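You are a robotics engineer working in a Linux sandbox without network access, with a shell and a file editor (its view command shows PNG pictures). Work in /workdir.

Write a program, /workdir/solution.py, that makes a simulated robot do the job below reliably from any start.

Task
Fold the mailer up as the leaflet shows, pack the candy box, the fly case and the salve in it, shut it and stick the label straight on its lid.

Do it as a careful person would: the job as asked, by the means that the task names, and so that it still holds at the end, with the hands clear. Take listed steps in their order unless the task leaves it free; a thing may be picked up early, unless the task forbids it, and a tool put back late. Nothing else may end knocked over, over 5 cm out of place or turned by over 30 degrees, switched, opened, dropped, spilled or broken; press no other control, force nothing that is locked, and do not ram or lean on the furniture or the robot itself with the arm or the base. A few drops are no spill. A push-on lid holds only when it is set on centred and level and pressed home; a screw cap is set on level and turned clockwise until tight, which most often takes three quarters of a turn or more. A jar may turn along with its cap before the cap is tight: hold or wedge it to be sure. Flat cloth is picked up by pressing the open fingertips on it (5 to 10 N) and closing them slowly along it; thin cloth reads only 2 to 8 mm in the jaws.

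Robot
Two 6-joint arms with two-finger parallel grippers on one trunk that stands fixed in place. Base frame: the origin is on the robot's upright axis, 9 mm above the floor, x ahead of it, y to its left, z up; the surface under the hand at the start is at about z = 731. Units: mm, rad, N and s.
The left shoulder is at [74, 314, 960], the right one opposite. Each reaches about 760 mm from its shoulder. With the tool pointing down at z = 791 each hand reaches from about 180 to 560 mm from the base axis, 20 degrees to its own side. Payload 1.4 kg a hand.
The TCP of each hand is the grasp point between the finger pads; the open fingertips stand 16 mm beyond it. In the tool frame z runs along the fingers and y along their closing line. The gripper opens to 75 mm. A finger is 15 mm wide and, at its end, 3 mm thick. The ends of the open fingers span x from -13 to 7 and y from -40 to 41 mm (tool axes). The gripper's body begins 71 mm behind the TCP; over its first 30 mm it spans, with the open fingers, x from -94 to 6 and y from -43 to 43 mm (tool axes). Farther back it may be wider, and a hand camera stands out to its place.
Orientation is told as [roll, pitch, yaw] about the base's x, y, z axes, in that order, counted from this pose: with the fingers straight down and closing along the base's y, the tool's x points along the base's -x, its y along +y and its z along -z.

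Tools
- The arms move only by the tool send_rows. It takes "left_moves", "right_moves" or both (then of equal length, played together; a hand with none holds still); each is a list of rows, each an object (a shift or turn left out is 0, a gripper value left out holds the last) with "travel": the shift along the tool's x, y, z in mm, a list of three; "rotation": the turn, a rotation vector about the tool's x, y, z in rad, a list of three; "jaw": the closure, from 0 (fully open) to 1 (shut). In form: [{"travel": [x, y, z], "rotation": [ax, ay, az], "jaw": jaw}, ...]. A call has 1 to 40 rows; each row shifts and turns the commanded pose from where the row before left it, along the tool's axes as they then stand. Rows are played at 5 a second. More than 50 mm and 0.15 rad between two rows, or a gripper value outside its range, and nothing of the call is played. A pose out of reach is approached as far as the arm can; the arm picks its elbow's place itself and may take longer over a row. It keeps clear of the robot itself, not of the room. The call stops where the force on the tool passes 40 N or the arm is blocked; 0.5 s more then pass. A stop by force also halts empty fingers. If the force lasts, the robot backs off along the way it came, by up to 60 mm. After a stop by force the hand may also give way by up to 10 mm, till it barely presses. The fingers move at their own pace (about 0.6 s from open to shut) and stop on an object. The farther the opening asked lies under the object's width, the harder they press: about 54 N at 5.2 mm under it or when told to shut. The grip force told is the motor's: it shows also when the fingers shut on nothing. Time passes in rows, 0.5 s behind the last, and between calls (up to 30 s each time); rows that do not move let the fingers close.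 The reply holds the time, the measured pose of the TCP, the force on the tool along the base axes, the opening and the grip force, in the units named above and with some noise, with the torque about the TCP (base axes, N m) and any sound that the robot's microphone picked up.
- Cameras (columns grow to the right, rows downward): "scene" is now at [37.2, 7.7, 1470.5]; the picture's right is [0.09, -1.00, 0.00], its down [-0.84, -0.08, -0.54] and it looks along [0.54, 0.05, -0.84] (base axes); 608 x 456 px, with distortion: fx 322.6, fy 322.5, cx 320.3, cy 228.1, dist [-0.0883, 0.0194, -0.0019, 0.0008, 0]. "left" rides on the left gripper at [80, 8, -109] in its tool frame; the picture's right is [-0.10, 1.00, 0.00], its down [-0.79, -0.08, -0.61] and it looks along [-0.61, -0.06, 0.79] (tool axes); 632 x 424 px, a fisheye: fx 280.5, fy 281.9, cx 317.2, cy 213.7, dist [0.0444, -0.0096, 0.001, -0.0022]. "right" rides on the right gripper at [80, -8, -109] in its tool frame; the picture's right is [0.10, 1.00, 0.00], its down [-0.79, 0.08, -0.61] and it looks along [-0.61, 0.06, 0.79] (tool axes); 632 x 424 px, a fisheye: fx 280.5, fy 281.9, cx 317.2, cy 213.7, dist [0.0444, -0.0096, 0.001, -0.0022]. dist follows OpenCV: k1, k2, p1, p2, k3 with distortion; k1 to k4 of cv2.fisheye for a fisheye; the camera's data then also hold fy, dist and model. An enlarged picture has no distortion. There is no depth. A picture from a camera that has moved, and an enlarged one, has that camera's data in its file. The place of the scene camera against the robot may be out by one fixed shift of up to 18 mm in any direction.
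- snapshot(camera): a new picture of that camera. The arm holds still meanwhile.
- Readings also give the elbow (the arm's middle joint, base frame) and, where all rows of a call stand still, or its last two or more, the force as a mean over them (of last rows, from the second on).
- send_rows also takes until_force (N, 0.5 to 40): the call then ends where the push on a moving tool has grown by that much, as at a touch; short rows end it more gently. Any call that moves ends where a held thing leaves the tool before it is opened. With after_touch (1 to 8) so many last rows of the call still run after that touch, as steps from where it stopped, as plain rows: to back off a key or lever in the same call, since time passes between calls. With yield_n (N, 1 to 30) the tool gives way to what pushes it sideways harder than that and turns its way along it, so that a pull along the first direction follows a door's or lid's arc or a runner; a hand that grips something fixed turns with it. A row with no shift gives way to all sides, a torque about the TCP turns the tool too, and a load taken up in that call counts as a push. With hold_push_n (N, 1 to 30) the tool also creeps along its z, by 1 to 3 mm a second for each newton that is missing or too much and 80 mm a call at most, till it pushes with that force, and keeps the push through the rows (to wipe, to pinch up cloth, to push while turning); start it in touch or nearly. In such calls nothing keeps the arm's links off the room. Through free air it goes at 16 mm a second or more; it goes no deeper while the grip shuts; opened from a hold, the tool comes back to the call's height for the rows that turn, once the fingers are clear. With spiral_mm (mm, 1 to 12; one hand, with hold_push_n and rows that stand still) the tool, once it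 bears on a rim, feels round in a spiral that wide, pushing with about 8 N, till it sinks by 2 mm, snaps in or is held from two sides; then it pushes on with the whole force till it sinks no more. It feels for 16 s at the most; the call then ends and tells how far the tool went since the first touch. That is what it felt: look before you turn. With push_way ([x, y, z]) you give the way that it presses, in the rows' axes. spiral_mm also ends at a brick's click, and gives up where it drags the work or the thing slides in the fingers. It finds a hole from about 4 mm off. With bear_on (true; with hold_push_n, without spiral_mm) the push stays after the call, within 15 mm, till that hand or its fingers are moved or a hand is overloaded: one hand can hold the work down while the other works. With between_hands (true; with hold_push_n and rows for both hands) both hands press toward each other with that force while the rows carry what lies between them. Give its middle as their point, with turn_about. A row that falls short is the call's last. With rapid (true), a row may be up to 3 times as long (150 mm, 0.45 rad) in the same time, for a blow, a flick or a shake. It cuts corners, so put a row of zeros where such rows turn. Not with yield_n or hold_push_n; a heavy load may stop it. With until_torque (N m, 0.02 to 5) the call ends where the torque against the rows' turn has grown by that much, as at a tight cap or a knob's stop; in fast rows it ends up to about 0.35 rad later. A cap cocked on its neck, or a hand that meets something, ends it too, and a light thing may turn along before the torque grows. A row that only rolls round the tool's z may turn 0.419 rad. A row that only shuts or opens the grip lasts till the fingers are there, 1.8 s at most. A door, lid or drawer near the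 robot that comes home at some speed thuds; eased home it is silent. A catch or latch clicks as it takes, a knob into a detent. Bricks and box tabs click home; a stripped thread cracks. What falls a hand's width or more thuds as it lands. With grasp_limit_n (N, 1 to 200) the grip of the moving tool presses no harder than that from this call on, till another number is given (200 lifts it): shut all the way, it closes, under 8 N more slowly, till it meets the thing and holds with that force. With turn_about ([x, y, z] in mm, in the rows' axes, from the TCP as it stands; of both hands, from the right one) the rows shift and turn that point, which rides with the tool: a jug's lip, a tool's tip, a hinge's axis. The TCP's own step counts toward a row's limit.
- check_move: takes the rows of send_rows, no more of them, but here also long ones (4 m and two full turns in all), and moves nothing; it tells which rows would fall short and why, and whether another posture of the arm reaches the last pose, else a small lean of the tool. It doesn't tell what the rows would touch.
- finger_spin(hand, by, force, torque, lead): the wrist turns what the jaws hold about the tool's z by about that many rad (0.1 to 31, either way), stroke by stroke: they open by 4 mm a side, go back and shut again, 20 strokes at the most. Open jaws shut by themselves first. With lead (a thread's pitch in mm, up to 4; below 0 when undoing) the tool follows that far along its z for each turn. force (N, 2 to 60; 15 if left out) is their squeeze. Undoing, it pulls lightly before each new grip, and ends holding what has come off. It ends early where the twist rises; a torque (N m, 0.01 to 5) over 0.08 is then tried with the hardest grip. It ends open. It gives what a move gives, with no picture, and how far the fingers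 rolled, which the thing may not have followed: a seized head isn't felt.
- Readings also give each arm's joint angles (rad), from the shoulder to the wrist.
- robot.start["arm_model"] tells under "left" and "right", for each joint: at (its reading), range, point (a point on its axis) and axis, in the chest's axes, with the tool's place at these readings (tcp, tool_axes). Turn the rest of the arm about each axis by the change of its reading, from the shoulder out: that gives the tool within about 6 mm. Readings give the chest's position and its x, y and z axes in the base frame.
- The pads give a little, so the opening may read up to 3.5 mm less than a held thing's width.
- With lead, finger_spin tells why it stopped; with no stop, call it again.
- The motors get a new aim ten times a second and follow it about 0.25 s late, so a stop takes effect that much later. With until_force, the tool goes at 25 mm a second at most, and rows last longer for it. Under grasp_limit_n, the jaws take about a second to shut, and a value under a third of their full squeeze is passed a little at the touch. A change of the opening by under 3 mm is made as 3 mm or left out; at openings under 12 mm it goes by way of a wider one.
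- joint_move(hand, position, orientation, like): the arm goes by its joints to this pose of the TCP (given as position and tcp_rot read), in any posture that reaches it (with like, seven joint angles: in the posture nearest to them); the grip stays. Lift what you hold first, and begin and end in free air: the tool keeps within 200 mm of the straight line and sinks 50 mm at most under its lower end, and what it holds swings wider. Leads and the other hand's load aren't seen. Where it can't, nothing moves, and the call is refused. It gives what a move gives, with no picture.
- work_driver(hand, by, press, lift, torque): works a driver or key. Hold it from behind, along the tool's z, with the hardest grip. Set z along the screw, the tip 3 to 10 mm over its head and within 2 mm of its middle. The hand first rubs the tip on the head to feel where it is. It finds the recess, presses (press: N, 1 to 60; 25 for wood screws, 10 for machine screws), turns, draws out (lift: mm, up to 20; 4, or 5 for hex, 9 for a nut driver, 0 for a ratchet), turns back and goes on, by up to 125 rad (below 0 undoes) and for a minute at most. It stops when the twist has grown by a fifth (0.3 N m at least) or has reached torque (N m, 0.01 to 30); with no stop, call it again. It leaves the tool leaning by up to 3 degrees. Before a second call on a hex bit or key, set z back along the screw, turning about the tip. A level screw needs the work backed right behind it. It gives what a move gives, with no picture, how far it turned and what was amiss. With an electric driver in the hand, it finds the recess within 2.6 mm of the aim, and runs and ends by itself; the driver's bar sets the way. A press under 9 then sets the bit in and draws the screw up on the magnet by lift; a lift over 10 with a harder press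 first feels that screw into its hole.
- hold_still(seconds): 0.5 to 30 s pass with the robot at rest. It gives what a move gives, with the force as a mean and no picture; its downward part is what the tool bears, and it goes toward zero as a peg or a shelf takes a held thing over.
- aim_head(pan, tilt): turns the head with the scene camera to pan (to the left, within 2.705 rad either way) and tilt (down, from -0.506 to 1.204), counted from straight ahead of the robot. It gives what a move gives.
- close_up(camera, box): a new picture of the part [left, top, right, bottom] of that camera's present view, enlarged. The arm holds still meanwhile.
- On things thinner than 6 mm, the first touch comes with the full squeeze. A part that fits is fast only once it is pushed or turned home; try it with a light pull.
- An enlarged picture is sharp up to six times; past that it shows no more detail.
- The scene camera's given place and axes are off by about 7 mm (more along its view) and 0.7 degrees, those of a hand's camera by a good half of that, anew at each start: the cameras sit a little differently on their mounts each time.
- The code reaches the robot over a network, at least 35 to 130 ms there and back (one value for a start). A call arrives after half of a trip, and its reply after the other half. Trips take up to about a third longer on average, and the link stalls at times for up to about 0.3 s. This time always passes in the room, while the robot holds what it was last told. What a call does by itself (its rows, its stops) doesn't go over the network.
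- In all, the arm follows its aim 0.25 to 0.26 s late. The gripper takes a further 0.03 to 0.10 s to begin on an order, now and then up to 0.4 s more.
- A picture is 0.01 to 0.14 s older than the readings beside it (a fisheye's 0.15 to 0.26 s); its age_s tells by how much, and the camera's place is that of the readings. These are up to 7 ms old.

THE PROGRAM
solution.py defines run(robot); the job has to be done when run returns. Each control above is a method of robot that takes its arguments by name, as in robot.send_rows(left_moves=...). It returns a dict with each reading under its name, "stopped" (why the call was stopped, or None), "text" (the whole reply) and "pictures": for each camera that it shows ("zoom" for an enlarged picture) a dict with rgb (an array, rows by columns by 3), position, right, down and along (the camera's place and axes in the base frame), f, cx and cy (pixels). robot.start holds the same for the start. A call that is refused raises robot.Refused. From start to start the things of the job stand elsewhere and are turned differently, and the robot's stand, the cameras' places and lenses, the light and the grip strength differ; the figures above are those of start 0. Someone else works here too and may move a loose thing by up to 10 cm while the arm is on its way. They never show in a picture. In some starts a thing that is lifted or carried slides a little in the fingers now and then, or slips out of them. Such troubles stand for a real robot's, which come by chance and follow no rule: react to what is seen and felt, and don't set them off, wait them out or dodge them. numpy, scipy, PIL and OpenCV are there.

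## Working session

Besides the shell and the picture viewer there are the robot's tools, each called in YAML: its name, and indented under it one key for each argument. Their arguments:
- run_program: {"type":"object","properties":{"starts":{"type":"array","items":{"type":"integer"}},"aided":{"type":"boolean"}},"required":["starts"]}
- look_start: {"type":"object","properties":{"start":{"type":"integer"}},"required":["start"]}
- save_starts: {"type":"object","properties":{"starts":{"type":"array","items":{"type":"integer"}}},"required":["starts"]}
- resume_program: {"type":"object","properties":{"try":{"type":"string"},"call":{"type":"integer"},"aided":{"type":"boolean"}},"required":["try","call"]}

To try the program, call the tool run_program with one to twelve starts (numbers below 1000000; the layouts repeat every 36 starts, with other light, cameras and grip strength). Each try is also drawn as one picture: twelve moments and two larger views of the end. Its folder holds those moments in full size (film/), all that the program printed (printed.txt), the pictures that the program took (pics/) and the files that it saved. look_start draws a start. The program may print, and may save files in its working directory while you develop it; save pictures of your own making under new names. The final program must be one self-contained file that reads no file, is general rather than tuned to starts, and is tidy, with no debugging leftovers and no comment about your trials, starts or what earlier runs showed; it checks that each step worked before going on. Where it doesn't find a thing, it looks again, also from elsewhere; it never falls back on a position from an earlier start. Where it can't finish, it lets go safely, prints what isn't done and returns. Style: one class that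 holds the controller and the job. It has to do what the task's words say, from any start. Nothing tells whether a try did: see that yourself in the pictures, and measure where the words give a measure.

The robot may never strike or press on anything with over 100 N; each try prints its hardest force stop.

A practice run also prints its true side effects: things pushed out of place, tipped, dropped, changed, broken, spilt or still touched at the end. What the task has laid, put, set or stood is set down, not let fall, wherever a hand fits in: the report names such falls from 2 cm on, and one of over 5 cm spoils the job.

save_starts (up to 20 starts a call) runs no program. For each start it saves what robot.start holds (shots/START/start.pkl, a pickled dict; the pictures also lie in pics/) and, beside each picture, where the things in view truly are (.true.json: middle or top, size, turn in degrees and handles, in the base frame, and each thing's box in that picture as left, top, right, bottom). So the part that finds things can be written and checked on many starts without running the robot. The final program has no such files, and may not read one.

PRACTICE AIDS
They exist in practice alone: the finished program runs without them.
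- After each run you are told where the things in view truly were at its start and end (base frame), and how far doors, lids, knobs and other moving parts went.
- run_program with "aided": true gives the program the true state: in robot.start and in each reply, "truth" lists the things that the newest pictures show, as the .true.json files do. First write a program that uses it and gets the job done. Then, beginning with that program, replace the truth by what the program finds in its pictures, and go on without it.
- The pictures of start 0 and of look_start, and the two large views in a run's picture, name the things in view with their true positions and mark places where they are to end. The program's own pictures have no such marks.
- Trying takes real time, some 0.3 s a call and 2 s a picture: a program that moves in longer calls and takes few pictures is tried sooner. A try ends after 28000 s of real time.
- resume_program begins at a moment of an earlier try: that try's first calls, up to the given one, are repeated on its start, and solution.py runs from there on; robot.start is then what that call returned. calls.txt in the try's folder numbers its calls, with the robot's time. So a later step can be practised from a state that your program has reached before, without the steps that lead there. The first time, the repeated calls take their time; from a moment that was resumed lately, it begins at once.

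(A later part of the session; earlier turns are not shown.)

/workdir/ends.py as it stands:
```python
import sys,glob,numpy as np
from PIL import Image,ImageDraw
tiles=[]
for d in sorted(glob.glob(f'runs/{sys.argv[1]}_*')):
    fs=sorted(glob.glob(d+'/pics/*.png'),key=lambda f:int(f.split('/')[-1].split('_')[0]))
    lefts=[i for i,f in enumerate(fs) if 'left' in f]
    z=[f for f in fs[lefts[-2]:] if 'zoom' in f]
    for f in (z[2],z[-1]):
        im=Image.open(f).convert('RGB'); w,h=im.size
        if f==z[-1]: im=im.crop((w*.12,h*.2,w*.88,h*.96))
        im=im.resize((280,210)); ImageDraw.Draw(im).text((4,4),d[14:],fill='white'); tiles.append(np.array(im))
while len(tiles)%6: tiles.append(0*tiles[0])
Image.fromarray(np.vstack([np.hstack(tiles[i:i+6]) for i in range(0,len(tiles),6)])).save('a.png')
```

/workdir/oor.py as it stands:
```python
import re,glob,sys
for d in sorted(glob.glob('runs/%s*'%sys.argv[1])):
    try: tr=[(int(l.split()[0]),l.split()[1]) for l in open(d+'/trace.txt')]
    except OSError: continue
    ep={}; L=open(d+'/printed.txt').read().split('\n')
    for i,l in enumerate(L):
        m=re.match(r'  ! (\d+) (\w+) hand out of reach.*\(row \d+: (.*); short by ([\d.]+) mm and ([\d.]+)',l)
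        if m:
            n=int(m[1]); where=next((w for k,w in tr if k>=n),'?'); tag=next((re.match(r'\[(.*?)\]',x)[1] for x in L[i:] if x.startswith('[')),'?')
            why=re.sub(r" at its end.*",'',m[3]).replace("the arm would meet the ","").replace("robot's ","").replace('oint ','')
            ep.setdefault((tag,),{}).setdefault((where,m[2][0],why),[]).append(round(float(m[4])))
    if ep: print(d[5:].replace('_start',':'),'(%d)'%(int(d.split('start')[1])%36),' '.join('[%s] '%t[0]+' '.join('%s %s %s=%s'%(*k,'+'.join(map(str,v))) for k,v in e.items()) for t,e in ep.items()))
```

run_program:
  starts: [1313,1319,1308,1314,1323,1296,1297,1325,1326,1327,1328,1330]
  aided: true

```text
start 1313: the program ran to its end; ended at 1280 s after 819 calls; force stops 0; side effects: none; picture: runs/115_start1313/film.png
truly, at the start (base frame, mm): mailer middle [477.0, -100.0, 742.0], turned -93.0 degrees; candy box middle [456.0, 235.0, 749.0], turned -80.0 degrees; mailer inside top [481.0, -100.0, 744.0], turned -93.0 degrees; fly case middle [526.0, 382.0, 749.0], turned -32.0 degrees; salve middle [362.0, 114.0, 749.0], turned 2.0 degrees; label middle [469.0, -368.0, 816.0], turned -125.0 degrees; mailer front wall middle [397.0, -96.0, 742.0], turned to 0.0 degrees (shut 90.0, open 0.0); mailer right front ear middle [392.0, -208.0, 742.0], turned to -0.0 degrees (shut 90.0, open 0.0); mailer left front ear middle [404.0, 16.0, 742.0], turned to -0.0 degrees (shut 90.0, open 0.0); mailer right outer wall middle [471.0, -222.0, 742.0], turned to -0.0 degrees (shut 90.0, open 0.0); mailer right wall top middle [469.0, -255.0, 742.0], turned to -0.0 degrees (shut 90.0, open 0.0); mailer right inner wall middle [467.0, -286.0, 742.0], turned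 to -0.0 degrees (shut 90.0, open 0.0); mailer left outer wall middle [483.0, 22.0, 742.0], turned to -0.0 degrees (shut 90.0, open 0.0); mailer left inner wall middle [486.0, 86.0, 742.0], turned to -0.0 degrees (shut 90.0, open 0.0); mailer left wall top middle [485.0, 55.0, 742.0], turned to -0.0 degrees (shut 90.0, open 0.0); mailer back wall middle [557.0, -104.0, 742.0], turned to -0.0 degrees (shut 90.0, open 0.0)
truly, at the end (base frame, mm): mailer middle [424.0, 51.0, 742.0], turned -91.0 degrees; label middle [426.0, 30.0, 800.0], turned -91.0 degrees; label feeder middle [506.0, -394.0, 778.0], turned -126.0 degrees; mailer left wall top middle [425.0, 141.0, 801.0], turned to 83.2 degrees (shut 90.0, open 0.0); mailer left front ear middle [396.0, 141.0, 770.0], turned to 89.4 degrees (shut 90.0, open 0.0); mailer left outer wall middle [425.0, 144.0, 772.0], turned to 89.6 degrees (shut 90.0, open 0.0); mailer left inner wall middle [425.0, 137.0, 773.0], turned to 96.1 degrees (shut 90.0, open 0.0); mailer left lid wing middle [426.0, 131.0, 777.0], turned to 94.7 degrees (shut 90.0, open 0.0); mailer front wall middle [372.0, 51.0, 771.0], turned to 89.3 degrees (shut 90.0, open 0.0); mailer tuck flap middle [375.0, 51.0, 770.0], turned to 88.1 degrees (shut 90.0, open 0.0)
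truly, parts that move: mailer front wall turns from 90 (shut) to 0 (open) degrees: 0 at the start, 0 to 154.2 on the way, 89.3 at the end; mailer right front ear turns from 90 (shut) to 0 (open) degrees: -0 at the start, -55.9 to 159.3 on the way, 89.4 at the end; mailer left front ear turns from 90 (shut) to 0 (open) degrees: -0 at the start, -55.9 to 155.5 on the way, 89.4 at the end; mailer right outer wall turns from 90 (shut) to 0 (open) degrees: -0 at the start, -0 to 90.5 on the way, 89.5 at the end; mailer right wall top turns from 90 (shut) to 0 (open) degrees: -0 at the start, -0 to 94.7 on the way, 87.6 at the end; mailer right inner wall turns from 90 (shut) to 0 (open) degrees: -0 at the start, -0 to 129 on the way, 91.7 at the end; mailer left outer wall turns from 90 (shut) to 0 (open) degrees: -0 at the start, -0 to 90.5 on the way, 89.6 at the end; mailer left inner wall turns from 90 (shut) to 0 (open) degrees: -0 at the start, -5.2 to 130.6 on the way, 96.1 at the end

start 1319: the program ran to its end; ended at 1395 s after 800 calls; force stops 0; side effects: none; picture: runs/115_start1319/film.png
truly, at the start (base frame, mm): mailer middle [459.0, -22.0, 735.0], turned -72.0 degrees; candy box middle [525.0, 254.0, 742.0], turned 19.0 degrees; mailer inside top [463.0, -21.0, 736.0], turned -72.0 degrees; fly case middle [348.0, 304.0, 742.0], turned 93.0 degrees; salve middle [494.0, 386.0, 742.0], turned 110.0 degrees; label middle [599.0, -354.0, 809.0], turned -39.0 degrees; mailer left inner wall middle [401.0, 155.0, 735.0], turned to -0.0 degrees (shut 90.0, open 0.0); mailer left wall top middle [411.0, 125.0, 735.0], turned to -0.0 degrees (shut 90.0, open 0.0); mailer left outer wall middle [421.0, 94.0, 735.0], turned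 to -0.0 degrees (shut 90.0, open 0.0); mailer left back ear middle [499.0, 109.0, 735.0], turned to 0.0 degrees (shut 90.0, open 0.0); mailer left front ear middle [349.0, 60.0, 735.0], turned to -0.0 degrees (shut 90.0, open 0.0); mailer left lid wing middle [579.0, 125.0, 735.0], turned to 0.0 degrees (shut 90.0, open 0.0); mailer leaflet middle [665.0, 448.0, 866.0], turned -76.0 degrees; mailer back wall middle [536.0, 3.0, 735.0], turned to -0.0 degrees (shut 90.0, open 0.0); mailer front wall middle [383.0, -47.0, 735.0], turned to 0.0 degrees (shut 90.0, open 0.0); mailer right front ear middle [419.0, -154.0, 735.0], turned to -0.0 degrees (shut 90.0, open 0.0)
truly, at the end (base frame, mm): mailer middle [445.0, 43.0, 735.0], turned -76.0 degrees; label middle [443.0, 19.0, 792.0], turned -77.0 degrees; mailer left wall top middle [423.0, 130.0, 793.0], turned to 91.7 degrees (shut 90.0, open 0.0); mailer left front ear middle [395.0, 123.0, 763.0], turned to 89.4 degrees (shut 90.0, open 0.0); mailer left outer wall middle [422.0, 133.0, 764.0], turned to 89.5 degrees (shut 90.0, open 0.0); mailer left inner wall middle [424.0, 127.0, 764.0], turned to 87.5 degrees (shut 90.0, open 0.0); mailer left lid wing middle [426.0, 122.0, 769.0], turned to 91.4 degrees (shut 90.0, open 0.0); mailer leaflet middle [665.0, 448.0, 866.0], turned -76.0 degrees; label feeder middle [627.0, -319.0, 771.0], turned -39.0 degrees; mailer right front ear middle [439.0, -52.0, 763.0], turned to 89.5 degrees (shut 90.0, open 0.0); mailer lid middle [446.0, 43.0, 790.0], turned to 91.5 degrees (shut 90.0, open 0.0)
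truly, parts that move: mailer left inner wall turns from 90 (shut) to 0 (open) degrees: -0 at the start, -14.7 to 111.4 on the way, 87.5 at the end; mailer left wall top turns from 90 (shut) to 0 (open) degrees: -0 at the start, -0 to 101.1 on the way, 91.7 at the end; mailer left outer wall turns from 90 (shut) to 0 (open) degrees: -0 at the start, -0 to 90.9 on the way, 89.5 at the end; mailer left back ear turns from 90 (shut) to 0 (open) degrees: 0 at the start, -22.9 to 167.6 on the way, 89.5 at the end; mailer left front ear turns from 90 (shut) to 0 (open) degrees: -0 at the start, -16.4 to 150.7 on the way, 89.4 at the end; mailer left lid wing turns from 90 (shut) to 0 (open) degrees: 0 at the start, -2.3 to 156.3 on the way, 91.4 at the end; mailer back wall turns from 90 (shut) to 0 (open) degrees: -0 at the start, -0.1 to 146.1 on the way, 91.2 at the end; mailer front wall turns from 90 (shut) to 0 (open) degrees: 0 at the start, 0 to 142.2 on the way, 89.3 at the end

start 1308: the program ran to its end; ended at 1468 s after 891 calls; force stops 1, the hardest at 40 N; side effects: none; picture: runs/115_start1308/film.png
truly, at the start (base frame, mm): mailer middle [359.0, -144.0, 747.0], turned 32.0 degrees; candy box middle [579.0, 344.0, 754.0], turned 101.0 degrees; mailer inside top [356.0, -140.0, 748.0], turned 32.0 degrees; fly case middle [452.0, 378.0, 754.0], turned 75.0 degrees; salve middle [391.0, 224.0, 754.0], turned 124.0 degrees; label middle [237.0, -380.0, 820.0], turned -90.0 degrees; mailer right lid wing middle [361.0, 47.0, 747.0], turned to 0.0 degrees (shut 90.0, open 0.0); mailer back wall middle [316.0, -75.0, 747.0], turned to -0.0 degrees (shut 90.0, open 0.0); mailer lid middle [274.0, -9.0, 747.0], turned to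 -0.0 degrees (shut 90.0, open 0.0); mailer left back ear middle [221.0, -137.0, 747.0], turned to 0.0 degrees (shut 90.0, open 0.0); mailer left lid wing middle [186.0, -63.0, 747.0], turned to 0.0 degrees (shut 90.0, open 0.0); mailer tuck flap middle [234.0, 55.0, 747.0], turned to -0.0 degrees (shut 90.0, open 0.0); mailer left outer wall middle [255.0, -209.0, 747.0], turned to -0.0 degrees (shut 90.0, open 0.0); mailer right back ear middle [412.0, -17.0, 747.0], turned to 0.0 degrees (shut 90.0, open 0.0); mailer left wall top middle [228.0, -226.0, 747.0], turned to -0.0 degrees (shut 90.0, open 0.0); mailer left inner wall middle [201.0, -243.0, 747.0], turned to -0.0 degrees (shut 90.0, open 0.0)
truly, at the end (base frame, mm): mailer middle [450.0, 42.0, 747.0], turned -93.0 degrees; label middle [450.0, 19.0, 804.0], turned -95.0 degrees; label feeder middle [295.0, -368.0, 783.0], turned -95.0 degrees; mailer left wall top middle [454.0, 132.0, 805.0], turned to 84.2 degrees (shut 90.0, open 0.0); mailer left front ear middle [425.0, 134.0, 775.0], turned to 89.4 degrees (shut 90.0, open 0.0); mailer left outer wall middle [454.0, 136.0, 776.0], turned to 89.5 degrees (shut 90.0, open 0.0); mailer left inner wall middle [454.0, 129.0, 777.0], turned to 95.0 degrees (shut 90.0, open 0.0); mailer left lid wing middle [455.0, 122.0, 781.0], turned to 96.8 degrees (shut 90.0, open 0.0); mailer right wall top middle [446.0, -48.0, 805.0], turned to 88.5 degrees (shut 90.0, open 0.0); mailer right front ear middle [417.0, -47.0, 775.0], turned to 89.4 degrees (shut 90.0, open 0.0); mailer front wall middle [398.0, 45.0, 775.0], turned to 89.3 degrees (shut 90.0, open 0.0); mailer tuck flap middle [401.0, 44.0, 775.0], turned to 88.1 degrees (shut 90.0, open 0.0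)
truly, parts that move: mailer right lid wing turns from 90 (shut) to 0 (open) degrees: 0 at the start, -13.5 to 161.9 on the way, 95.3 at the end; mailer back wall turns from 90 (shut) to 0 (open) degrees: -0 at the start, -0.1 to 150.3 on the way, 91.2 at the end; mailer lid turns from 90 (shut) to 0 (open) degrees: -0 at the start, -4.2 to 91.5 on the way, 91.5 at the end; mailer left back ear turns from 90 (shut) to 0 (open) degrees: 0 at the start, -16.6 to 159.6 on the way, 89.5 at the end; mailer left lid wing turns from 90 (shut) to 0 (open) degrees: 0 at the start, -1.2 to 165.2 on the way, 96.8 at the end; mailer tuck flap turns from 90 (shut) to 0 (open) degrees: -0 at the start, -0.3 to 121.7 on the way, 88.1 at the end; mailer left outer wall turns from 90 (shut) to 0 (open) degrees: -0 at the start, -0 to 90.5 on the way, 89.5 at the end; mailer right back ear turns from 90 (shut) to 0 (open) degrees: 0 at the start, -36.2 to 153.9 on the way, 89.5 at the end

start 1314: the program ran to its end; ended at 1517 s after 874 calls; force stops 1, the hardest at 40 N; side effects: none; picture: runs/115_start1314/film.png
truly, at the start (base frame, mm): mailer middle [539.0, -32.0, 745.0], turned 137.0 degrees; candy box middle [462.0, 242.0, 752.0], turned 107.0 degrees; mailer inside top [536.0, -35.0, 747.0], turned 137.0 degrees; fly case middle [342.0, 308.0, 752.0], turned 84.0 degrees; salve middle [438.0, 392.0, 752.0], turned -99.0 degrees; label middle [260.0, -344.0, 819.0], turned -90.0 degrees; mailer right lid wing middle [355.0, -78.0, 745.0], turned to 0.0 degrees (shut 90.0, open 0.0); mailer right inner wall middle [403.0, 95.0, 745.0], turned to -0.0 degrees (shut 90.0, open 0.0); mailer right back ear middle [403.0, -13.0, 745.0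], turned to 0.0 degrees (shut 90.0, open 0.0); mailer right wall top middle [426.0, 74.0, 745.0], turned to -0.0 degrees (shut 90.0, open 0.0); mailer tuck flap middle [378.0, -203.0, 745.0], turned to -0.0 degrees (shut 90.0, open 0.0); mailer lid middle [430.0, -148.0, 745.0], turned to -0.0 degrees (shut 90.0, open 0.0); mailer right outer wall middle [450.0, 52.0, 745.0], turned to -0.0 degrees (shut 90.0, open 0.0); mailer right front ear middle [511.0, 102.0, 745.0], turned to -0.0 degrees (shut 90.0, open 0.0); mailer back wall middle [484.0, -91.0, 745.0], turned to -0.0 degrees (shut 90.0, open 0.0); label feeder middle [305.0, -343.0, 781.0], turned -90.0 degrees
truly, at the end (base frame, mm): mailer middle [432.0, 55.0, 745.0], turned -88.0 degrees; label middle [431.0, 34.0, 803.0], turned -89.0 degrees; label feeder middle [305.0, -343.0, 781.0], turned -90.0 degrees; mailer left wall top middle [428.0, 145.0, 804.0], turned to 87.7 degrees (shut 90.0, open 0.0); mailer left front ear middle [398.0, 143.0, 773.0], turned to 89.4 degrees (shut 90.0, open 0.0); mailer left outer wall middle [428.0, 148.0, 775.0], turned to 89.5 degrees (shut 90.0, open 0.0); mailer left inner wall middle [428.0, 141.0, 775.0], turned to 91.5 degrees (shut 90.0, open 0.0); mailer left lid wing middle [429.0, 135.0, 780.0], turned to 94.9 degrees (shut 90.0, open 0.0); mailer front wall middle [380.0, 52.0, 774.0], turned to 89.3 degrees (shut 90.0, open 0.0); mailer tuck flap middle [383.0, 53.0, 773.0], turned to 88.1 degrees (shut 90.0, open 0.0); mailer lid middle [432.0, 55.0, 801.0], turned to 91.5 degrees (shut 90.0, open 0.0)
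truly, parts that move: mailer right lid wing turns from 90 (shut) to 0 (open) degrees: 0 at the start, -45.4 to 161.6 on the way, 95.1 at the end; mailer right inner wall turns from 90 (shut) to 0 (open) degrees: -0 at the start, -0 to 131.1 on the way, 91.6 at the end; mailer right back ear turns from 90 (shut) to 0 (open) degrees: 0 at the start, -46.9 to 172 on the way, 89.5 at the end; mailer right wall top turns from 90 (shut) to 0 (open) degrees: -0 at the start, -0 to 94.4 on the way, 87.7 at the end; mailer tuck flap turns from 90 (shut) to 0 (open) degrees: -0 at the start, -0 to 113.1 on the way, 88.1 at the end; mailer lid turns from 90 (shut) to 0 (open) degrees: -0 at the start, -4.1 to 91.5 on the way, 91.5 at the end; mailer right outer wall turns from 90 (shut) to 0 (open) degrees: -0 at the start, -0 to 90.5 on the way, 89.5 at the end; mailer right front ear turns from 90 (shut) to 0 (open) degrees: -0 at the start, -55.3 to 158.5 on the way, 89.4 at the end

start 1323: the program ran to its end; ended at 1427 s after 901 calls; force stops 0; side effects: none; picture: runs/115_start1323/film.png
truly, at the start (base frame, mm): mailer middle [401.0, -152.0, 736.0], turned -116.0 degrees; candy box middle [559.0, 110.0, 743.0], turned 72.0 degrees; mailer inside top [404.0, -154.0, 738.0], turned -116.0 degrees; fly case middle [350.0, 54.0, 743.0], turned -135.0 degrees; salve middle [420.0, 158.0, 743.0], turned 12.0 degrees; label middle [490.0, -433.0, 810.0], turned -78.0 degrees; mailer left front ear middle [379.0, -16.0, 736.0], turned to -0.0 degrees (shut 90.0, open 0.0); mailer left inner wall middle [483.0, 15.0, 736.0], turned to -0.0 degrees (shut 90.0, open 0.0); mailer right outer wall middle [347.0, -262.0, 736.0], turned to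 -0.0 degrees (shut 90.0, open 0.0); mailer left wall top middle [469.0, -13.0, 736.0], turned to -0.0 degrees (shut 90.0, open 0.0); mailer right front ear middle [280.0, -218.0, 736.0], turned to -0.0 degrees (shut 90.0, open 0.0); mailer right wall top middle [333.0, -291.0, 736.0], turned to -0.0 degrees (shut 90.0, open 0.0); mailer left outer wall middle [455.0, -42.0, 736.0], turned to -0.0 degrees (shut 90.0, open 0.0); mailer right inner wall middle [319.0, -319.0, 736.0], turned to -0.0 degrees (shut 90.0, open 0.0); mailer front wall middle [329.0, -117.0, 736.0], turned to 0.0 degrees (shut 90.0, open 0.0); mailer right back ear middle [422.0, -288.0, 736.0], turned to 0.0 degrees (shut 90.0, open 0.0)
truly, at the end (base frame, mm): mailer middle [432.0, 35.0, 736.0], turned -91.0 degrees; label middle [435.0, 14.0, 794.0], turned -90.0 degrees; label feeder middle [535.0, -424.0, 772.0], turned -78.0 degrees; mailer left wall top middle [434.0, 125.0, 795.0], turned to 83.0 degrees (shut 90.0, open 0.0); mailer left front ear middle [404.0, 126.0, 764.0], turned to 89.4 degrees (shut 90.0, open 0.0); mailer left outer wall middle [434.0, 129.0, 766.0], turned to 89.6 degrees (shut 90.0, open 0.0); mailer left inner wall middle [434.0, 122.0, 767.0], turned to 96.2 degrees (shut 90.0, open 0.0); mailer left lid wing middle [435.0, 115.0, 771.0], turned to 95.1 degrees (shut 90.0, open 0.0); mailer right wall top middle [431.0, -55.0, 795.0], turned to 88.8 degrees (shut 90.0, open 0.0); mailer right front ear middle [402.0, -55.0, 764.0], turned to 89.4 degrees (shut 90.0, open 0.0)
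truly, parts that move: mailer left front ear turns from 90 (shut) to 0 (open) degrees: -0 at the start, -27.9 to 172 on the way, 89.4 at the end; mailer left inner wall turns from 90 (shut) to 0 (open) degrees: -0 at the start, -0 to 133.5 on the way, 96.2 at the end; mailer right outer wall turns from 90 (shut) to 0 (open) degrees: -0 at the start, -0 to 90.5 on the way, 89.5 at the end; mailer left wall top turns from 90 (shut) to 0 (open) degrees: -0 at the start, -0 to 93.7 on the way, 83 at the end; mailer right front ear turns from 90 (shut) to 0 (open) degrees: -0 at the start, -27.9 to 159.5 on the way, 89.4 at the end; mailer right wall top turns from 90 (shut) to 0 (open) degrees: -0 at the start, -0 to 93.2 on the way, 88.8 at the end; mailer left outer wall turns from 90 (shut) to 0 (open) degrees: -0 at the start, -0 to 90.5 on the way, 89.6 at the end; mailer right inner wall turns from 90 (shut) to 0 (open) degrees: -0 at the start, -0 to 122.9 on the way, 90.5 at the end

start 1296: the program ran to its end; ended at 1299 s after 782 calls; force stops 0; side effects: none; picture: runs/115_start1296/film.png
truly, at the start (base frame, mm): mailer middle [456.0, 27.0, 745.0], turned -88.0 degrees; candy box middle [550.0, 343.0, 752.0], turned -52.0 degrees; mailer inside top [460.0, 27.0, 746.0], turned -88.0 degrees; fly case middle [601.0, 231.0, 752.0], turned 12.0 degrees; salve middle [554.0, 446.0, 752.0], turned 72.0 degrees; label middle [427.0, -286.0, 818.0], turned -68.0 degrees; label feeder middle [470.0, -269.0, 781.0], turned -68.0 degrees; mailer right inner wall middle [463.0, -159.0, 745.0], turned to -0.0 degrees (shut 90.0, open 0.0); mailer right wall top middle [462.0, -128.0, 745.0], turned to -0.0 degrees (shut 90.0, open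 0.0); mailer right front ear middle [381.0, -88.0, 745.0], turned to -0.0 degrees (shut 90.0, open 0.0); mailer right outer wall middle [461.0, -95.0, 745.0], turned to -0.0 degrees (shut 90.0, open 0.0); mailer left inner wall middle [449.0, 213.0, 745.0], turned to -0.0 degrees (shut 90.0, open 0.0)
truly, at the end (base frame, mm): mailer middle [439.0, 76.0, 745.0], turned -90.0 degrees; label middle [439.0, 53.0, 802.0], turned -89.0 degrees; label feeder middle [470.0, -269.0, 781.0], turned -68.0 degrees; mailer left wall top middle [439.0, 166.0, 803.0], turned to 83.6 degrees (shut 90.0, open 0.0); mailer left front ear middle [409.0, 166.0, 772.0], turned to 89.4 degrees (shut 90.0, open 0.0); mailer left outer wall middle [439.0, 169.0, 774.0], turned to 89.6 degrees (shut 90.0, open 0.0); mailer left inner wall middle [439.0, 162.0, 775.0], turned to 95.6 degrees (shut 90.0, open 0.0); mailer left lid wing middle [440.0, 156.0, 779.0], turned to 95.3 degrees (shut 90.0, open 0.0); mailer front wall middle [387.0, 75.0, 773.0], turned to 89.3 degrees (shut 90.0, open 0.0); mailer tuck flap middle [390.0, 75.0, 772.0], turned to 88.0 degrees (shut 90.0, open 0.0); mailer lid middle [439.0, 76.0, 800.0], turned to 91.5 degrees (shut 90.0, open 0.0)
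truly, parts that move: mailer right inner wall turns from 90 (shut) to 0 (open) degrees: -0 at the start, -1.2 to 123.1 on the way, 91.9 at the end; mailer right wall top turns from 90 (shut) to 0 (open) degrees: -0 at the start, -0 to 93.9 on the way, 87.4 at the end; mailer right front ear turns from 90 (shut) to 0 (open) degrees: -0 at the start, -27.9 to 164.4 on the way, 89.4 at the end; mailer right outer wall turns from 90 (shut) to 0 (open) degrees: -0 at the start, -0 to 90.5 on the way, 89.5 at the end; mailer left inner wall turns from 90 (shut) to 0 (open) degrees: -0 at the start, -0 to 132.6 on the way, 95.6 at the end; mailer left front ear turns from 90 (shut) to 0 (open) degrees: -0 at the start, -27.9 to 153.6 on the way, 89.4 at the end; mailer left wall top turns from 90 (shut) to 0 (open) degrees: -0 at the start, -0 to 94.3 on the way, 83.6 at the end; mailer left outer wall turns from 90 (shut) to 0 (open) degrees: -0 at the start, -0 to 90.5 on the way, 89.6 at the end

start 1297: the program ran to its end; ended at 1419 s after 814 calls; force stops 0; side effects: none; picture: runs/115_start1297/film.png
truly, at the start (base frame, mm): mailer middle [334.0, -14.0, 735.0], turned -82.0 degrees; candy box middle [303.0, 291.0, 742.0], turned 119.0 degrees; mailer inside top [338.0, -13.0, 736.0], turned -82.0 degrees; fly case middle [405.0, 400.0, 742.0], turned 48.0 degrees; salve middle [405.0, 266.0, 742.0], turned -130.0 degrees; label middle [383.0, -327.0, 808.0], turned -67.0 degrees; mailer front wall middle [255.0, -25.0, 735.0], turned to 0.0 degrees (shut 90.0, open 0.0); mailer right front ear middle [272.0, -137.0, 735.0], turned to -0.0 degrees (shut 90.0, open 0.0); mailer left front ear middle [240.0, 86.0, 735.0], turned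 to -0.0 degrees (shut 90.0, open 0.0); mailer right outer wall middle [352.0, -135.0, 735.0], turned to -0.0 degrees (shut 90.0, open 0.0); mailer back wall middle [414.0, -2.0, 735.0], turned to -0.0 degrees (shut 90.0, open 0.0); mailer left outer wall middle [317.0, 107.0, 735.0], turned to -0.0 degrees (shut 90.0, open 0.0); mailer right wall top middle [356.0, -167.0, 735.0], turned to -0.0 degrees (shut 90.0, open 0.0); mailer left wall top middle [312.0, 139.0, 735.0], turned to -0.0 degrees (shut 90.0, open 0.0); mailer right back ear middle [429.0, -114.0, 735.0], turned to 0.0 degrees (shut 90.0, open 0.0); mailer left inner wall middle [307.0, 170.0, 735.0], turned to -0.0 degrees (shut 90.0, open 0.0)
truly, at the end (base frame, mm): mailer middle [433.0, 56.0, 735.0], turned -88.0 degrees; label middle [435.0, 35.0, 792.0], turned -89.0 degrees; label feeder middle [425.0, -310.0, 771.0], turned -68.0 degrees; mailer leaflet middle [575.0, 409.0, 866.0], turned -84.0 degrees; mailer left wall top middle [430.0, 147.0, 793.0], turned to 79.9 degrees (shut 90.0, open 0.0); mailer left front ear middle [401.0, 146.0, 763.0], turned to 89.5 degrees (shut 90.0, open 0.0); mailer left outer wall middle [430.0, 150.0, 764.0], turned to 89.6 degrees (shut 90.0, open 0.0); mailer left inner wall middle [430.0, 143.0, 766.0], turned to 99.3 degrees (shut 90.0, open 0.0); mailer left lid wing middle [432.0, 136.0, 769.0], turned to 96.5 degrees (shut 90.0, open 0.0); mailer front wall middle [381.0, 55.0, 763.0], turned to 89.3 degrees (shut 90.0, open 0.0); mailer tuck flap middle [384.0, 55.0, 763.0], turned to 88.1 degrees (shut 90.0, open 0.0); mailer lid middle [434.0, 56.0, 790.0], turned to 91.5 degrees (shut 90.0, open 0.0)
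truly, parts that move: mailer front wall turns from 90 (shut) to 0 (open) degrees: 0 at the start, 0 to 147.7 on the way, 89.3 at the end; mailer right front ear turns from 90 (shut) to 0 (open) degrees: -0 at the start, -31.1 to 163.1 on the way, 89.4 at the end; mailer left front ear turns from 90 (shut) to 0 (open) degrees: -0 at the start, -31.1 to 155 on the way, 89.5 at the end; mailer right outer wall turns from 90 (shut) to 0 (open) degrees: -0 at the start, -0 to 90.4 on the way, 89.5 at the end; mailer back wall turns from 90 (shut) to 0 (open) degrees: -0 at the start, -0.1 to 152.7 on the way, 91.2 at the end; mailer left outer wall turns from 90 (shut) to 0 (open) degrees: -0 at the start, -0 to 90.5 on the way, 89.6 at the end; mailer right wall top turns from 90 (shut) to 0 (open) degrees: -0 at the start, -0 to 98 on the way, 89.6 at the end; mailer left wall top turns from 90 (shut) to 0 (open) degrees: -0 at the start, -0 to 94.1 on the way, 79.9 at the end

start 1325: the program ran to its end; ended at 1341 s after 798 calls; force stops 0; side effects: none; picture: runs/115_start1325/film.png
truly, at the start (base frame, mm): mailer middle [408.0, -18.0, 745.0], turned -73.0 degrees; candy box middle [336.0, 391.0, 752.0], turned 1.0 degrees; mailer inside top [412.0, -16.0, 747.0], turned -73.0 degrees; fly case middle [482.0, 298.0, 752.0], turned -116.0 degrees; salve middle [434.0, 437.0, 752.0], turned -89.0 degrees; label middle [574.0, -238.0, 819.0], turned -118.0 degrees; mailer right front ear middle [365.0, -148.0, 745.0], turned to -0.0 degrees (shut 90.0, open 0.0); mailer right inner wall middle [462.0, -196.0, 745.0], turned to -0.0 degrees (shut 90.0, open 0.0); mailer right wall top middle [453.0, -166.0, 745.0], turned to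 -0.0 degrees (shut 90.0, open 0.0); mailer right outer wall middle [443.0, -135.0, 745.0], turned to -0.0 degrees (shut 90.0, open 0.0); label feeder middle [615.0, -260.0, 781.0], turned -118.0 degrees; mailer front wall middle [331.0, -41.0, 745.0], turned to 0.0 degrees (shut 90.0, open 0.0); mailer leaflet middle [648.0, 451.0, 876.0], turned -84.0 degrees; mailer right back ear middle [516.0, -102.0, 745.0], turned to 0.0 degrees (shut 90.0, open 0.0)
truly, at the end (base frame, mm): mailer middle [437.0, 47.0, 745.0], turned -87.0 degrees; label middle [441.0, 24.0, 803.0], turned -87.0 degrees; mailer left wall top middle [433.0, 137.0, 803.0], turned to 87.8 degrees (shut 90.0, open 0.0); mailer left front ear middle [404.0, 135.0, 773.0], turned to 89.4 degrees (shut 90.0, open 0.0); mailer left outer wall middle [433.0, 140.0, 774.0], turned to 89.5 degrees (shut 90.0, open 0.0); mailer left inner wall middle [433.0, 133.0, 775.0], turned to 91.5 degrees (shut 90.0, open 0.0); mailer left lid wing middle [435.0, 125.0, 780.0], turned to 99.8 degrees (shut 90.0, open 0.0); mailer leaflet middle [648.0, 451.0, 876.0], turned -84.0 degrees; mailer front wall middle [385.0, 44.0, 774.0], turned to 89.3 degrees (shut 90.0, open 0.0); mailer tuck flap middle [388.0, 45.0, 773.0], turned to 88.1 degrees (shut 90.0, open 0.0); mailer lid middle [438.0, 47.0, 801.0], turned to 91.5 degrees (shut 90.0, open 0.0)
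truly, parts that move: mailer right front ear turns from 90 (shut) to 0 (open) degrees: -0 at the start, -27.9 to 162.6 on the way, 89.4 at the end; mailer right inner wall turns from 90 (shut) to 0 (open) degrees: -0 at the start, -4.3 to 109.6 on the way, 88.9 at the end; mailer right wall top turns from 90 (shut) to 0 (open) degrees: -0 at the start, -0 to 110.9 on the way, 90.4 at the end; mailer right outer wall turns from 90 (shut) to 0 (open) degrees: -0 at the start, -0 to 90.5 on the way, 89.5 at the end; mailer front wall turns from 90 (shut) to 0 (open) degrees: 0 at the start, 0 to 147 on the way, 89.3 at the end; mailer right back ear turns from 90 (shut) to 0 (open) degrees: 0 at the start, -34.9 to 172 on the way, 89.5 at the end; mailer left inner wall turns from 90 (shut) to 0 (open) degrees: -0 at the start, -8 to 112.8 on the way, 91.5 at the end; mailer left wall top turns from 90 (shut) to 0 (open) degrees: -0 at the start, -0 to 98.6 on the way, 87.8 at the end

start 1326: the program ran to its end; ended at 1305 s after 772 calls; force stops 0; side effects: none; picture: runs/115_start1326/film.png
truly, at the start (base frame, mm): mailer middle [360.0, -78.0, 748.0], turned -84.0 degrees; candy box middle [474.0, 203.0, 755.0], turned 11.0 degrees; mailer inside top [364.0, -77.0, 750.0], turned -84.0 degrees; fly case middle [490.0, 342.0, 755.0], turned -38.0 degrees; salve middle [271.0, 348.0, 755.0], turned 93.0 degrees; label middle [524.0, -293.0, 822.0], turned -61.0 degrees; mailer front wall middle [280.0, -86.0, 748.0], turned to 0.0 degrees (shut 90.0, open 0.0); mailer right front ear middle [293.0, -198.0, 748.0], turned to -0.0 degrees (shut 90.0, open 0.0); mailer right outer wall middle [373.0, -200.0, 748.0], turned to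 -0.0 degrees (shut 90.0, open 0.0); mailer back wall middle [440.0, -69.0, 748.0], turned to -0.0 degrees (shut 90.0, open 0.0); mailer left front ear middle [269.0, 26.0, 748.0], turned to -0.0 degrees (shut 90.0, open 0.0); mailer right wall top middle [376.0, -232.0, 748.0], turned to -0.0 degrees (shut 90.0, open 0.0); mailer left outer wall middle [347.0, 44.0, 748.0], turned to -0.0 degrees (shut 90.0, open 0.0); mailer right back ear middle [450.0, -181.0, 748.0], turned to 0.0 degrees (shut 90.0, open 0.0); mailer right inner wall middle [379.0, -263.0, 748.0], turned to -0.0 degrees (shut 90.0, open 0.0); mailer left back ear middle [427.0, 42.0, 748.0], turned to 0.0 degrees (shut 90.0, open 0.0)
truly, at the end (base frame, mm): mailer middle [458.0, 54.0, 748.0], turned -93.0 degrees; label middle [459.0, 32.0, 806.0], turned -94.0 degrees; mailer left wall top middle [463.0, 144.0, 806.0], turned to 87.6 degrees (shut 90.0, open 0.0); mailer left front ear middle [434.0, 145.0, 776.0], turned to 89.4 degrees (shut 90.0, open 0.0); mailer left outer wall middle [463.0, 147.0, 777.0], turned to 89.5 degrees (shut 90.0, open 0.0); label feeder middle [564.0, -272.0, 784.0], turned -61.0 degrees; mailer left inner wall middle [463.0, 140.0, 778.0], turned to 91.7 degrees (shut 90.0, open 0.0); mailer left lid wing middle [464.0, 133.0, 783.0], turned to 97.2 degrees (shut 90.0, open 0.0); mailer leaflet middle [662.0, 318.0, 879.0], turned -90.0 degrees; mailer front wall middle [407.0, 57.0, 777.0], turned to 89.3 degrees (shut 90.0, open 0.0); mailer tuck flap middle [410.0, 57.0, 776.0], turned to 88.0 degrees (shut 90.0, open 0.0)
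truly, parts that move: mailer front wall turns from 90 (shut) to 0 (open) degrees: 0 at the start, 0 to 146.8 on the way, 89.3 at the end; mailer right front ear turns from 90 (shut) to 0 (open) degrees: -0 at the start, -27.9 to 159.3 on the way, 89.4 at the end; mailer right outer wall turns from 90 (shut) to 0 (open) degrees: -0 at the start, -0 to 90.5 on the way, 89.5 at the end; mailer back wall turns from 90 (shut) to 0 (open) degrees: -0 at the start, -0.1 to 150.1 on the way, 91.2 at the end; mailer left front ear turns from 90 (shut) to 0 (open) degrees: -0 at the start, -27.9 to 153.9 on the way, 89.4 at the end; mailer right wall top turns from 90 (shut) to 0 (open) degrees: -0 at the start, -0.1 to 94.1 on the way, 88.5 at the end; mailer left outer wall turns from 90 (shut) to 0 (open) degrees: -0 at the start, -0 to 90.4 on the way, 89.5 at the end; mailer right back ear turns from 90 (shut) to 0 (open) degrees: 0 at the start, -35.3 to 164.3 on the way, 89.5 at the end

start 1327: the program ran to its end; ended at 1348 s after 846 calls; force stops 0; side effects: none; picture: runs/115_start1327/film.png
truly, at the start (base frame, mm): mailer middle [351.0, -152.0, 741.0], turned -100.0 degrees; candy box middle [496.0, 157.0, 748.0], turned -129.0 degrees; mailer inside top [355.0, -153.0, 742.0], turned -100.0 degrees; fly case middle [498.0, 289.0, 748.0], turned 130.0 degrees; salve middle [376.0, 140.0, 748.0], turned -51.0 degrees; label middle [405.0, -332.0, 814.0], turned -127.0 degrees; mailer back wall middle [430.0, -167.0, 741.0], turned to -0.0 degrees (shut 90.0, open 0.0); mailer right back ear middle [408.0, -277.0, 741.0], turned to 0.0 degrees (shut 90.0, open 0.0); mailer right outer wall middle [329.0, -273.0, 741.0], turned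 to -0.0 degrees (shut 90.0, open 0.0); mailer right wall top middle [323.0, -305.0, 741.0], turned to -0.0 degrees (shut 90.0, open 0.0); label feeder middle [441.0, -360.0, 777.0], turned -127.0 degrees; mailer front wall middle [272.0, -138.0, 741.0], turned to 0.0 degrees (shut 90.0, open 0.0); mailer lid middle [508.0, -181.0, 741.0], turned to -0.0 degrees (shut 90.0, open 0.0); mailer right front ear middle [253.0, -248.0, 741.0], turned to -0.0 degrees (shut 90.0, open 0.0); mailer right lid wing middle [489.0, -283.0, 741.0], turned to 0.0 degrees (shut 90.0, open 0.0); mailer right inner wall middle [317.0, -336.0, 741.0], turned to -0.0 degrees (shut 90.0, open 0.0)
truly, at the end (base frame, mm): mailer middle [425.0, 35.0, 741.0], turned -86.0 degrees; label middle [422.0, 17.0, 798.0], turned -86.0 degrees; label feeder middle [441.0, -360.0, 777.0], turned -127.0 degrees; mailer left wall top middle [420.0, 125.0, 799.0], turned to 84.6 degrees (shut 90.0, open 0.0); mailer left front ear middle [390.0, 123.0, 768.0], turned to 89.4 degrees (shut 90.0, open 0.0); mailer left outer wall middle [419.0, 128.0, 770.0], turned to 89.5 degrees (shut 90.0, open 0.0); mailer left inner wall middle [420.0, 121.0, 771.0], turned to 94.7 degrees (shut 90.0, open 0.0); mailer left lid wing middle [421.0, 115.0, 775.0], turned to 95.4 degrees (shut 90.0, open 0.0); mailer right wall top middle [431.0, -55.0, 799.0], turned to 88.4 degrees (shut 90.0, open 0.0); mailer right front ear middle [402.0, -57.0, 768.0], turned to 89.4 degrees (shut 90.0, open 0.0)
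truly, parts that move: mailer back wall turns from 90 (shut) to 0 (open) degrees: -0 at the start, -0.1 to 157.4 on the way, 91.2 at the end; mailer right back ear turns from 90 (shut) to 0 (open) degrees: 0 at the start, -61.4 to 172 on the way, 89.5 at the end; mailer right outer wall turns from 90 (shut) to 0 (open) degrees: -0 at the start, -0 to 90.5 on the way, 89.5 at the end; mailer right wall top turns from 90 (shut) to 0 (open) degrees: -0 at the start, -0 to 95 on the way, 88.4 at the end; mailer front wall turns from 90 (shut) to 0 (open) degrees: 0 at the start, 0 to 148.9 on the way, 89.3 at the end; mailer lid turns from 90 (shut) to 0 (open) degrees: -0 at the start, -5.2 to 91.5 on the way, 91.5 at the end; mailer right front ear turns from 90 (shut) to 0 (open) degrees: -0 at the start, -36.4 to 163.5 on the way, 89.4 at the end; mailer right lid wing turns from 90 (shut) to 0 (open) degrees: 0 at the start, -45 to 165.3 on the way, 97 at the end

start 1328: the program ran to its end; ended at 1338 s after 827 calls; force stops 0; side effects: none; picture: runs/115_start1328/film.png
truly, at the start (base frame, mm): mailer middle [426.0, 133.0, 751.0], turned -141.0 degrees; candy box middle [563.0, 441.0, 758.0], turned -130.0 degrees; mailer inside top [428.0, 130.0, 753.0], turned -141.0 degrees; fly case middle [404.0, 411.0, 758.0], turned 117.0 degrees; salve middle [510.0, 342.0, 758.0], turned -152.0 degrees; label middle [483.0, -214.0, 825.0], turned -112.0 degrees; mailer right inner wall middle [280.0, 17.0, 751.0], turned to 0.0 degrees (shut 90.0, open 0.0); mailer right wall top middle [305.0, 36.0, 751.0], turned to -0.0 degrees (shut 90.0, open 0.0); mailer right outer wall middle [330.0, 57.0, 751.0], turned to -0.0 degrees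 (shut 90.0, open 0.0); mailer right back ear middle [387.0, 1.0, 751.0], turned to 0.0 degrees (shut 90.0, open 0.0); mailer right front ear middle [288.0, 125.0, 751.0], turned to -0.0 degrees (shut 90.0, open 0.0); mailer right lid wing middle [445.0, -56.0, 751.0], turned to 0.0 degrees (shut 90.0, open 0.0); mailer front wall middle [375.0, 196.0, 751.0], turned to 0.0 degrees (shut 90.0, open 0.0); mailer back wall middle [476.0, 70.0, 751.0], turned to -0.0 degrees (shut 90.0, open 0.0); mailer left front ear middle [464.0, 265.0, 751.0], turned to -0.0 degrees (shut 90.0, open 0.0); mailer lid middle [525.0, 9.0, 751.0], turned to -0.0 degrees (shut 90.0, open 0.0)
truly, at the end (base frame, mm): mailer middle [439.0, 78.0, 751.0], turned -91.0 degrees; label middle [440.0, 55.0, 809.0], turned -91.0 degrees; mailer left wall top middle [440.0, 168.0, 810.0], turned to 86.1 degrees (shut 90.0, open 0.0); mailer left front ear middle [411.0, 168.0, 779.0], turned to 89.4 degrees (shut 90.0, open 0.0); mailer left outer wall middle [440.0, 171.0, 781.0], turned to 89.5 degrees (shut 90.0, open 0.0); mailer left inner wall middle [440.0, 164.0, 782.0], turned to 93.2 degrees (shut 90.0, open 0.0); mailer left lid wing middle [441.0, 157.0, 786.0], turned to 97.7 degrees (shut 90.0, open 0.0); label feeder middle [525.0, -230.0, 787.0], turned -112.0 degrees; mailer front wall middle [387.0, 79.0, 780.0], turned to 89.3 degrees (shut 90.0, open 0.0); mailer tuck flap middle [390.0, 79.0, 779.0], turned to 88.0 degrees (shut 90.0, open 0.0); mailer lid middle [439.0, 78.0, 807.0], turned to 91.5 degrees (shut 90.0, open 0.0)
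truly, parts that move: mailer right inner wall turns from 90 (shut) to 0 (open) degrees: 0 at the start, 0 to 127.3 on the way, 91.5 at the end; mailer right wall top turns from 90 (shut) to 0 (open) degrees: -0 at the start, -0 to 94 on the way, 87.8 at the end; mailer right outer wall turns from 90 (shut) to 0 (open) degrees: -0 at the start, -0 to 90.5 on the way, 89.5 at the end; mailer right back ear turns from 90 (shut) to 0 (open) degrees: 0 at the start, -40.1 to 151.7 on the way, 89.5 at the end; mailer right front ear turns from 90 (shut) to 0 (open) degrees: -0 at the start, -29.3 to 164.3 on the way, 89.4 at the end; mailer right lid wing turns from 90 (shut) to 0 (open) degrees: 0 at the start, -12 to 158.8 on the way, 93.3 at the end; mailer front wall turns from 90 (shut) to 0 (open) degrees: 0 at the start, 0 to 147.3 on the way, 89.3 at the end; mailer back wall turns from 90 (shut) to 0 (open) degrees: -0 at the start, -0.1 to 151.3 on the way, 91.2 at the end

start 1330: the program ran to its end; ended at 1282 s after 780 calls; force stops 0; side effects: none; picture: runs/115_start1330/film.png
truly, at the start (base frame, mm): mailer middle [419.0, 33.0, 735.0], turned -67.0 degrees; candy box middle [538.0, 513.0, 742.0], turned -11.0 degrees; mailer inside top [423.0, 35.0, 736.0], turned -67.0 degrees; fly case middle [507.0, 399.0, 742.0], turned -168.0 degrees; salve middle [486.0, 297.0, 742.0], turned 29.0 degrees; label middle [593.0, -174.0, 809.0], turned -76.0 degrees; mailer left inner wall middle [348.0, 205.0, 735.0], turned to -0.0 degrees (shut 90.0, open 0.0); mailer left wall top middle [360.0, 176.0, 735.0], turned to -0.0 degrees (shut 90.0, open 0.0); mailer left outer wall middle [372.0, 146.0, 735.0], turned to -0.0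 degrees (shut 90.0, open 0.0); mailer left back ear middle [449.0, 167.0, 735.0], turned to 0.0 degrees (shut 90.0, open 0.0); mailer left front ear middle [303.0, 107.0, 735.0], turned to -0.0 degrees (shut 90.0, open 0.0); mailer left lid wing middle [527.0, 190.0, 735.0], turned to 0.0 degrees (shut 90.0, open 0.0); mailer back wall middle [494.0, 64.0, 735.0], turned to -0.0 degrees (shut 90.0, open 0.0); mailer front wall middle [345.0, 3.0, 735.0], turned to 0.0 degrees (shut 90.0, open 0.0); mailer lid middle [566.0, 94.0, 735.0], turned to -0.0 degrees (shut 90.0, open 0.0); mailer right inner wall middle [490.0, -139.0, 735.0], turned to -0.0 degrees (shut 90.0, open 0.0)
truly, at the end (base frame, mm): mailer middle [409.0, 100.0, 735.0], turned -94.0 degrees; label middle [412.0, 79.0, 793.0], turned -93.0 degrees; mailer left wall top middle [415.0, 190.0, 793.0], turned to 86.0 degrees (shut 90.0, open 0.0); mailer left front ear middle [385.0, 192.0, 763.0], turned to 89.4 degrees (shut 90.0, open 0.0); mailer left outer wall middle [415.0, 194.0, 764.0], turned to 89.5 degrees (shut 90.0, open 0.0); mailer left inner wall middle [414.0, 187.0, 765.0], turned to 93.3 degrees (shut 90.0, open 0.0); mailer left lid wing middle [415.0, 179.0, 770.0], turned to 98.2 degrees (shut 90.0, open 0.0); mailer front wall middle [357.0, 103.0, 764.0], turned to 89.3 degrees (shut 90.0, open 0.0); mailer tuck flap middle [360.0, 103.0, 763.0], turned to 88.0 degrees (shut 90.0, open 0.0); mailer lid middle [409.0, 100.0, 791.0], turned to 91.5 degrees (shut 90.0, open 0.0); mailer back wall middle [460.0, 97.0, 764.0], turned to 91.2 degrees (shut 90.0, open 0.0)
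truly, parts that move: mailer left inner wall turns from 90 (shut) to 0 (open) degrees: -0 at the start, -0 to 132.5 on the way, 93.3 at the end; mailer left wall top turns from 90 (shut) to 0 (open) degrees: -0 at the start, -0 to 94.2 on the way, 86 at the end; mailer left outer wall turns from 90 (shut) to 0 (open) degrees: -0 at the start, -0 to 90.5 on the way, 89.5 at the end; mailer left back ear turns from 90 (shut) to 0 (open) degrees: 0 at the start, -14.7 to 156.8 on the way, 89.5 at the end; mailer left front ear turns from 90 (shut) to 0 (open) degrees: -0 at the start, -31.2 to 157.6 on the way, 89.4 at the end; mailer left lid wing turns from 90 (shut) to 0 (open) degrees: 0 at the start, -0.8 to 167.3 on the way, 98.2 at the end; mailer back wall turns from 90 (shut) to 0 (open) degrees: -0 at the start, -0.1 to 149.5 on the way, 91.2 at the end; mailer front wall turns from 90 (shut) to 0 (open) degrees: 0 at the start, 0 to 147.8 on the way, 89.3 at the end
```

```bash
cd /workdir && for d in runs/115_start*; do echo "${d#runs/} $(grep -E '^(The mailer|Stopped)' $d/printed.txt)"; grep -E "STOP|REFUSED|thud|left the tool" $d/printed.txt | cut -c1-210; python3 - $d <<'E'
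import sys,re,collections
t=re.findall(r'^\[\d+ (\w[\w-]*)\]',open(sys.argv[1]+'/printed.txt').read(),re.M)
print('    ',{k:v for k,v in collections.Counter(t).items() if v>1 and k not in('look','mid')})
E
done; python3 oor.py 115; python3 ends.py 115
```

```text
115_start1296 The mailer is folded, packed, shut and labelled.
     {'raise_inner_l': 2, 'shift': 3}
115_start1297 The mailer is folded, packed, shut and labelled.
  STOP 503 ['seat_tab:1391', 'go:914', 'move:784', 'play:2011'] stopped in row 3 (right hand): the held thing left the tool; the commanded pose is now the measured one
  STOP 506 ['seat_tab:1394', 'go:914', 'move:784', 'play:2011'] stopped in row 3 (right hand): the held thing left the tool; the commanded pose is now the measured one
     {'slide': 3, 'shift': 6}
115_start1308 The mailer is folded, packed, shut and labelled.
  STOP 85 ['slide:1496', 'rub:957', 'move:784', 'play:2011'] stopped in row 1 (right hand): the force on the tool passed its limit at 40 N (the readings are from after the stop); th
  STOP 769 ['shut_lid:1758', 'steer_tuck:1751', 'move:784', 'play:2011'] stopped in row 3 (left hand): the held thing left the tool; the commanded pose is now the measured one
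  STOP 805 ['attempt:1173', 'stick_label:1837', 'move:784', 'play:2011'] stopped in row 8 (right hand): the held thing left the tool; the commanded pose is now the measured one
     {'slide': 8, 'shift': 2, 'stick_label_-_7': 2}
115_start1313 The mailer is folded, packed, shut and labelled.
  STOP 514 ['seat_tab:1395', 'go:914', 'move:784', 'play:2011'] stopped in row 9 (right hand): the held thing left the tool; the commanded pose is now the measured one
     {'drag_c': 2, 'slide': 2, 'shift': 2}
115_start1314 The mailer is folded, packed, shut and labelled.
  STOP 223 ['sweep:940', 'go:914', 'move:784', 'play:2011'] stopped in row 9 (left hand): the held thing left the tool; the commanded pose is now the measured one
  STOP 386 ['pull_side:1352', 'go:914', 'move:784', 'play:2011'] stopped in row 1 (right hand): the force on the tool passed its limit at 40 N (the readings are from after the stop); th
  STOP 437 ['seat_tab:1394', 'go:914', 'move:784', 'play:2011'] stopped in row 3 (left hand): the held thing left the tool; the commanded pose is now the measured one
     {'slide': 9, 'crease_wall_1': 2, 'shift': 2}
115_start1319 The mailer is folded, packed, shut and labelled.
  STOP 517 ['seat_tab:1394', 'go:914', 'move:784', 'play:2011'] stopped in row 3 (right hand): the held thing left the tool; the commanded pose is now the measured one
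     {'nudge_walls_l': 2, 'raise_inner_r': 3}
115_start1323 The mailer is folded, packed, shut and labelled.
     {'drag_c': 2, 'slide': 7, 'shift': 2}
115_start1325 The mailer is folded, packed, shut and labelled.
  STOP 339 ['seat_tab:1395', 'go:914', 'move:784', 'play:2011'] stopped in row 10 (left hand): the held thing left the tool; the commanded pose is now the measured one
  STOP 496 ['seat_tab:1391', 'go:914', 'move:784', 'play:2011'] stopped in row 3 (right hand): the held thing left the tool; the commanded pose is now the measured one
  STOP 499 ['seat_tab:1394', 'go:914', 'move:784', 'play:2011'] stopped in row 2 (right hand): the held thing left the tool; the commanded pose is now the measured one
     {'slide': 2, 'raise_inner_l': 2, 'shift': 2}
115_start1326 The mailer is folded, packed, shut and labelled.
  STOP 341 ['seat_tab:1394', 'go:914', 'move:784', 'play:2011'] stopped in row 2 (left hand): the held thing left the tool; the commanded pose is now the measured one
     {'raise_inner_l': 2, 'shift': 2}
115_start1327 The mailer is folded, packed, shut and labelled.
     {'slide': 4, 'shift': 2}
115_start1328 The mailer is folded, packed, shut and labelled.
  STOP 522 ['seat_tab:1395', 'go:914', 'move:784', 'play:2011'] stopped in row 8 (right hand): the held thing left the tool; the commanded pose is now the measured one
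     {'slide': 4, 'shift': 2, 'raise_inner_r': 2}
115_start1330 The mailer is folded, packed, shut and labelled.
  STOP 332 ['seat_tab:1394', 'go:914', 'move:784', 'play:2011'] stopped in row 2 (left hand): the held thing left the tool; the commanded pose is now the measured one
     {}
115:1330 (34) [647 fold_wing_r] clamp:4 l body=4
```

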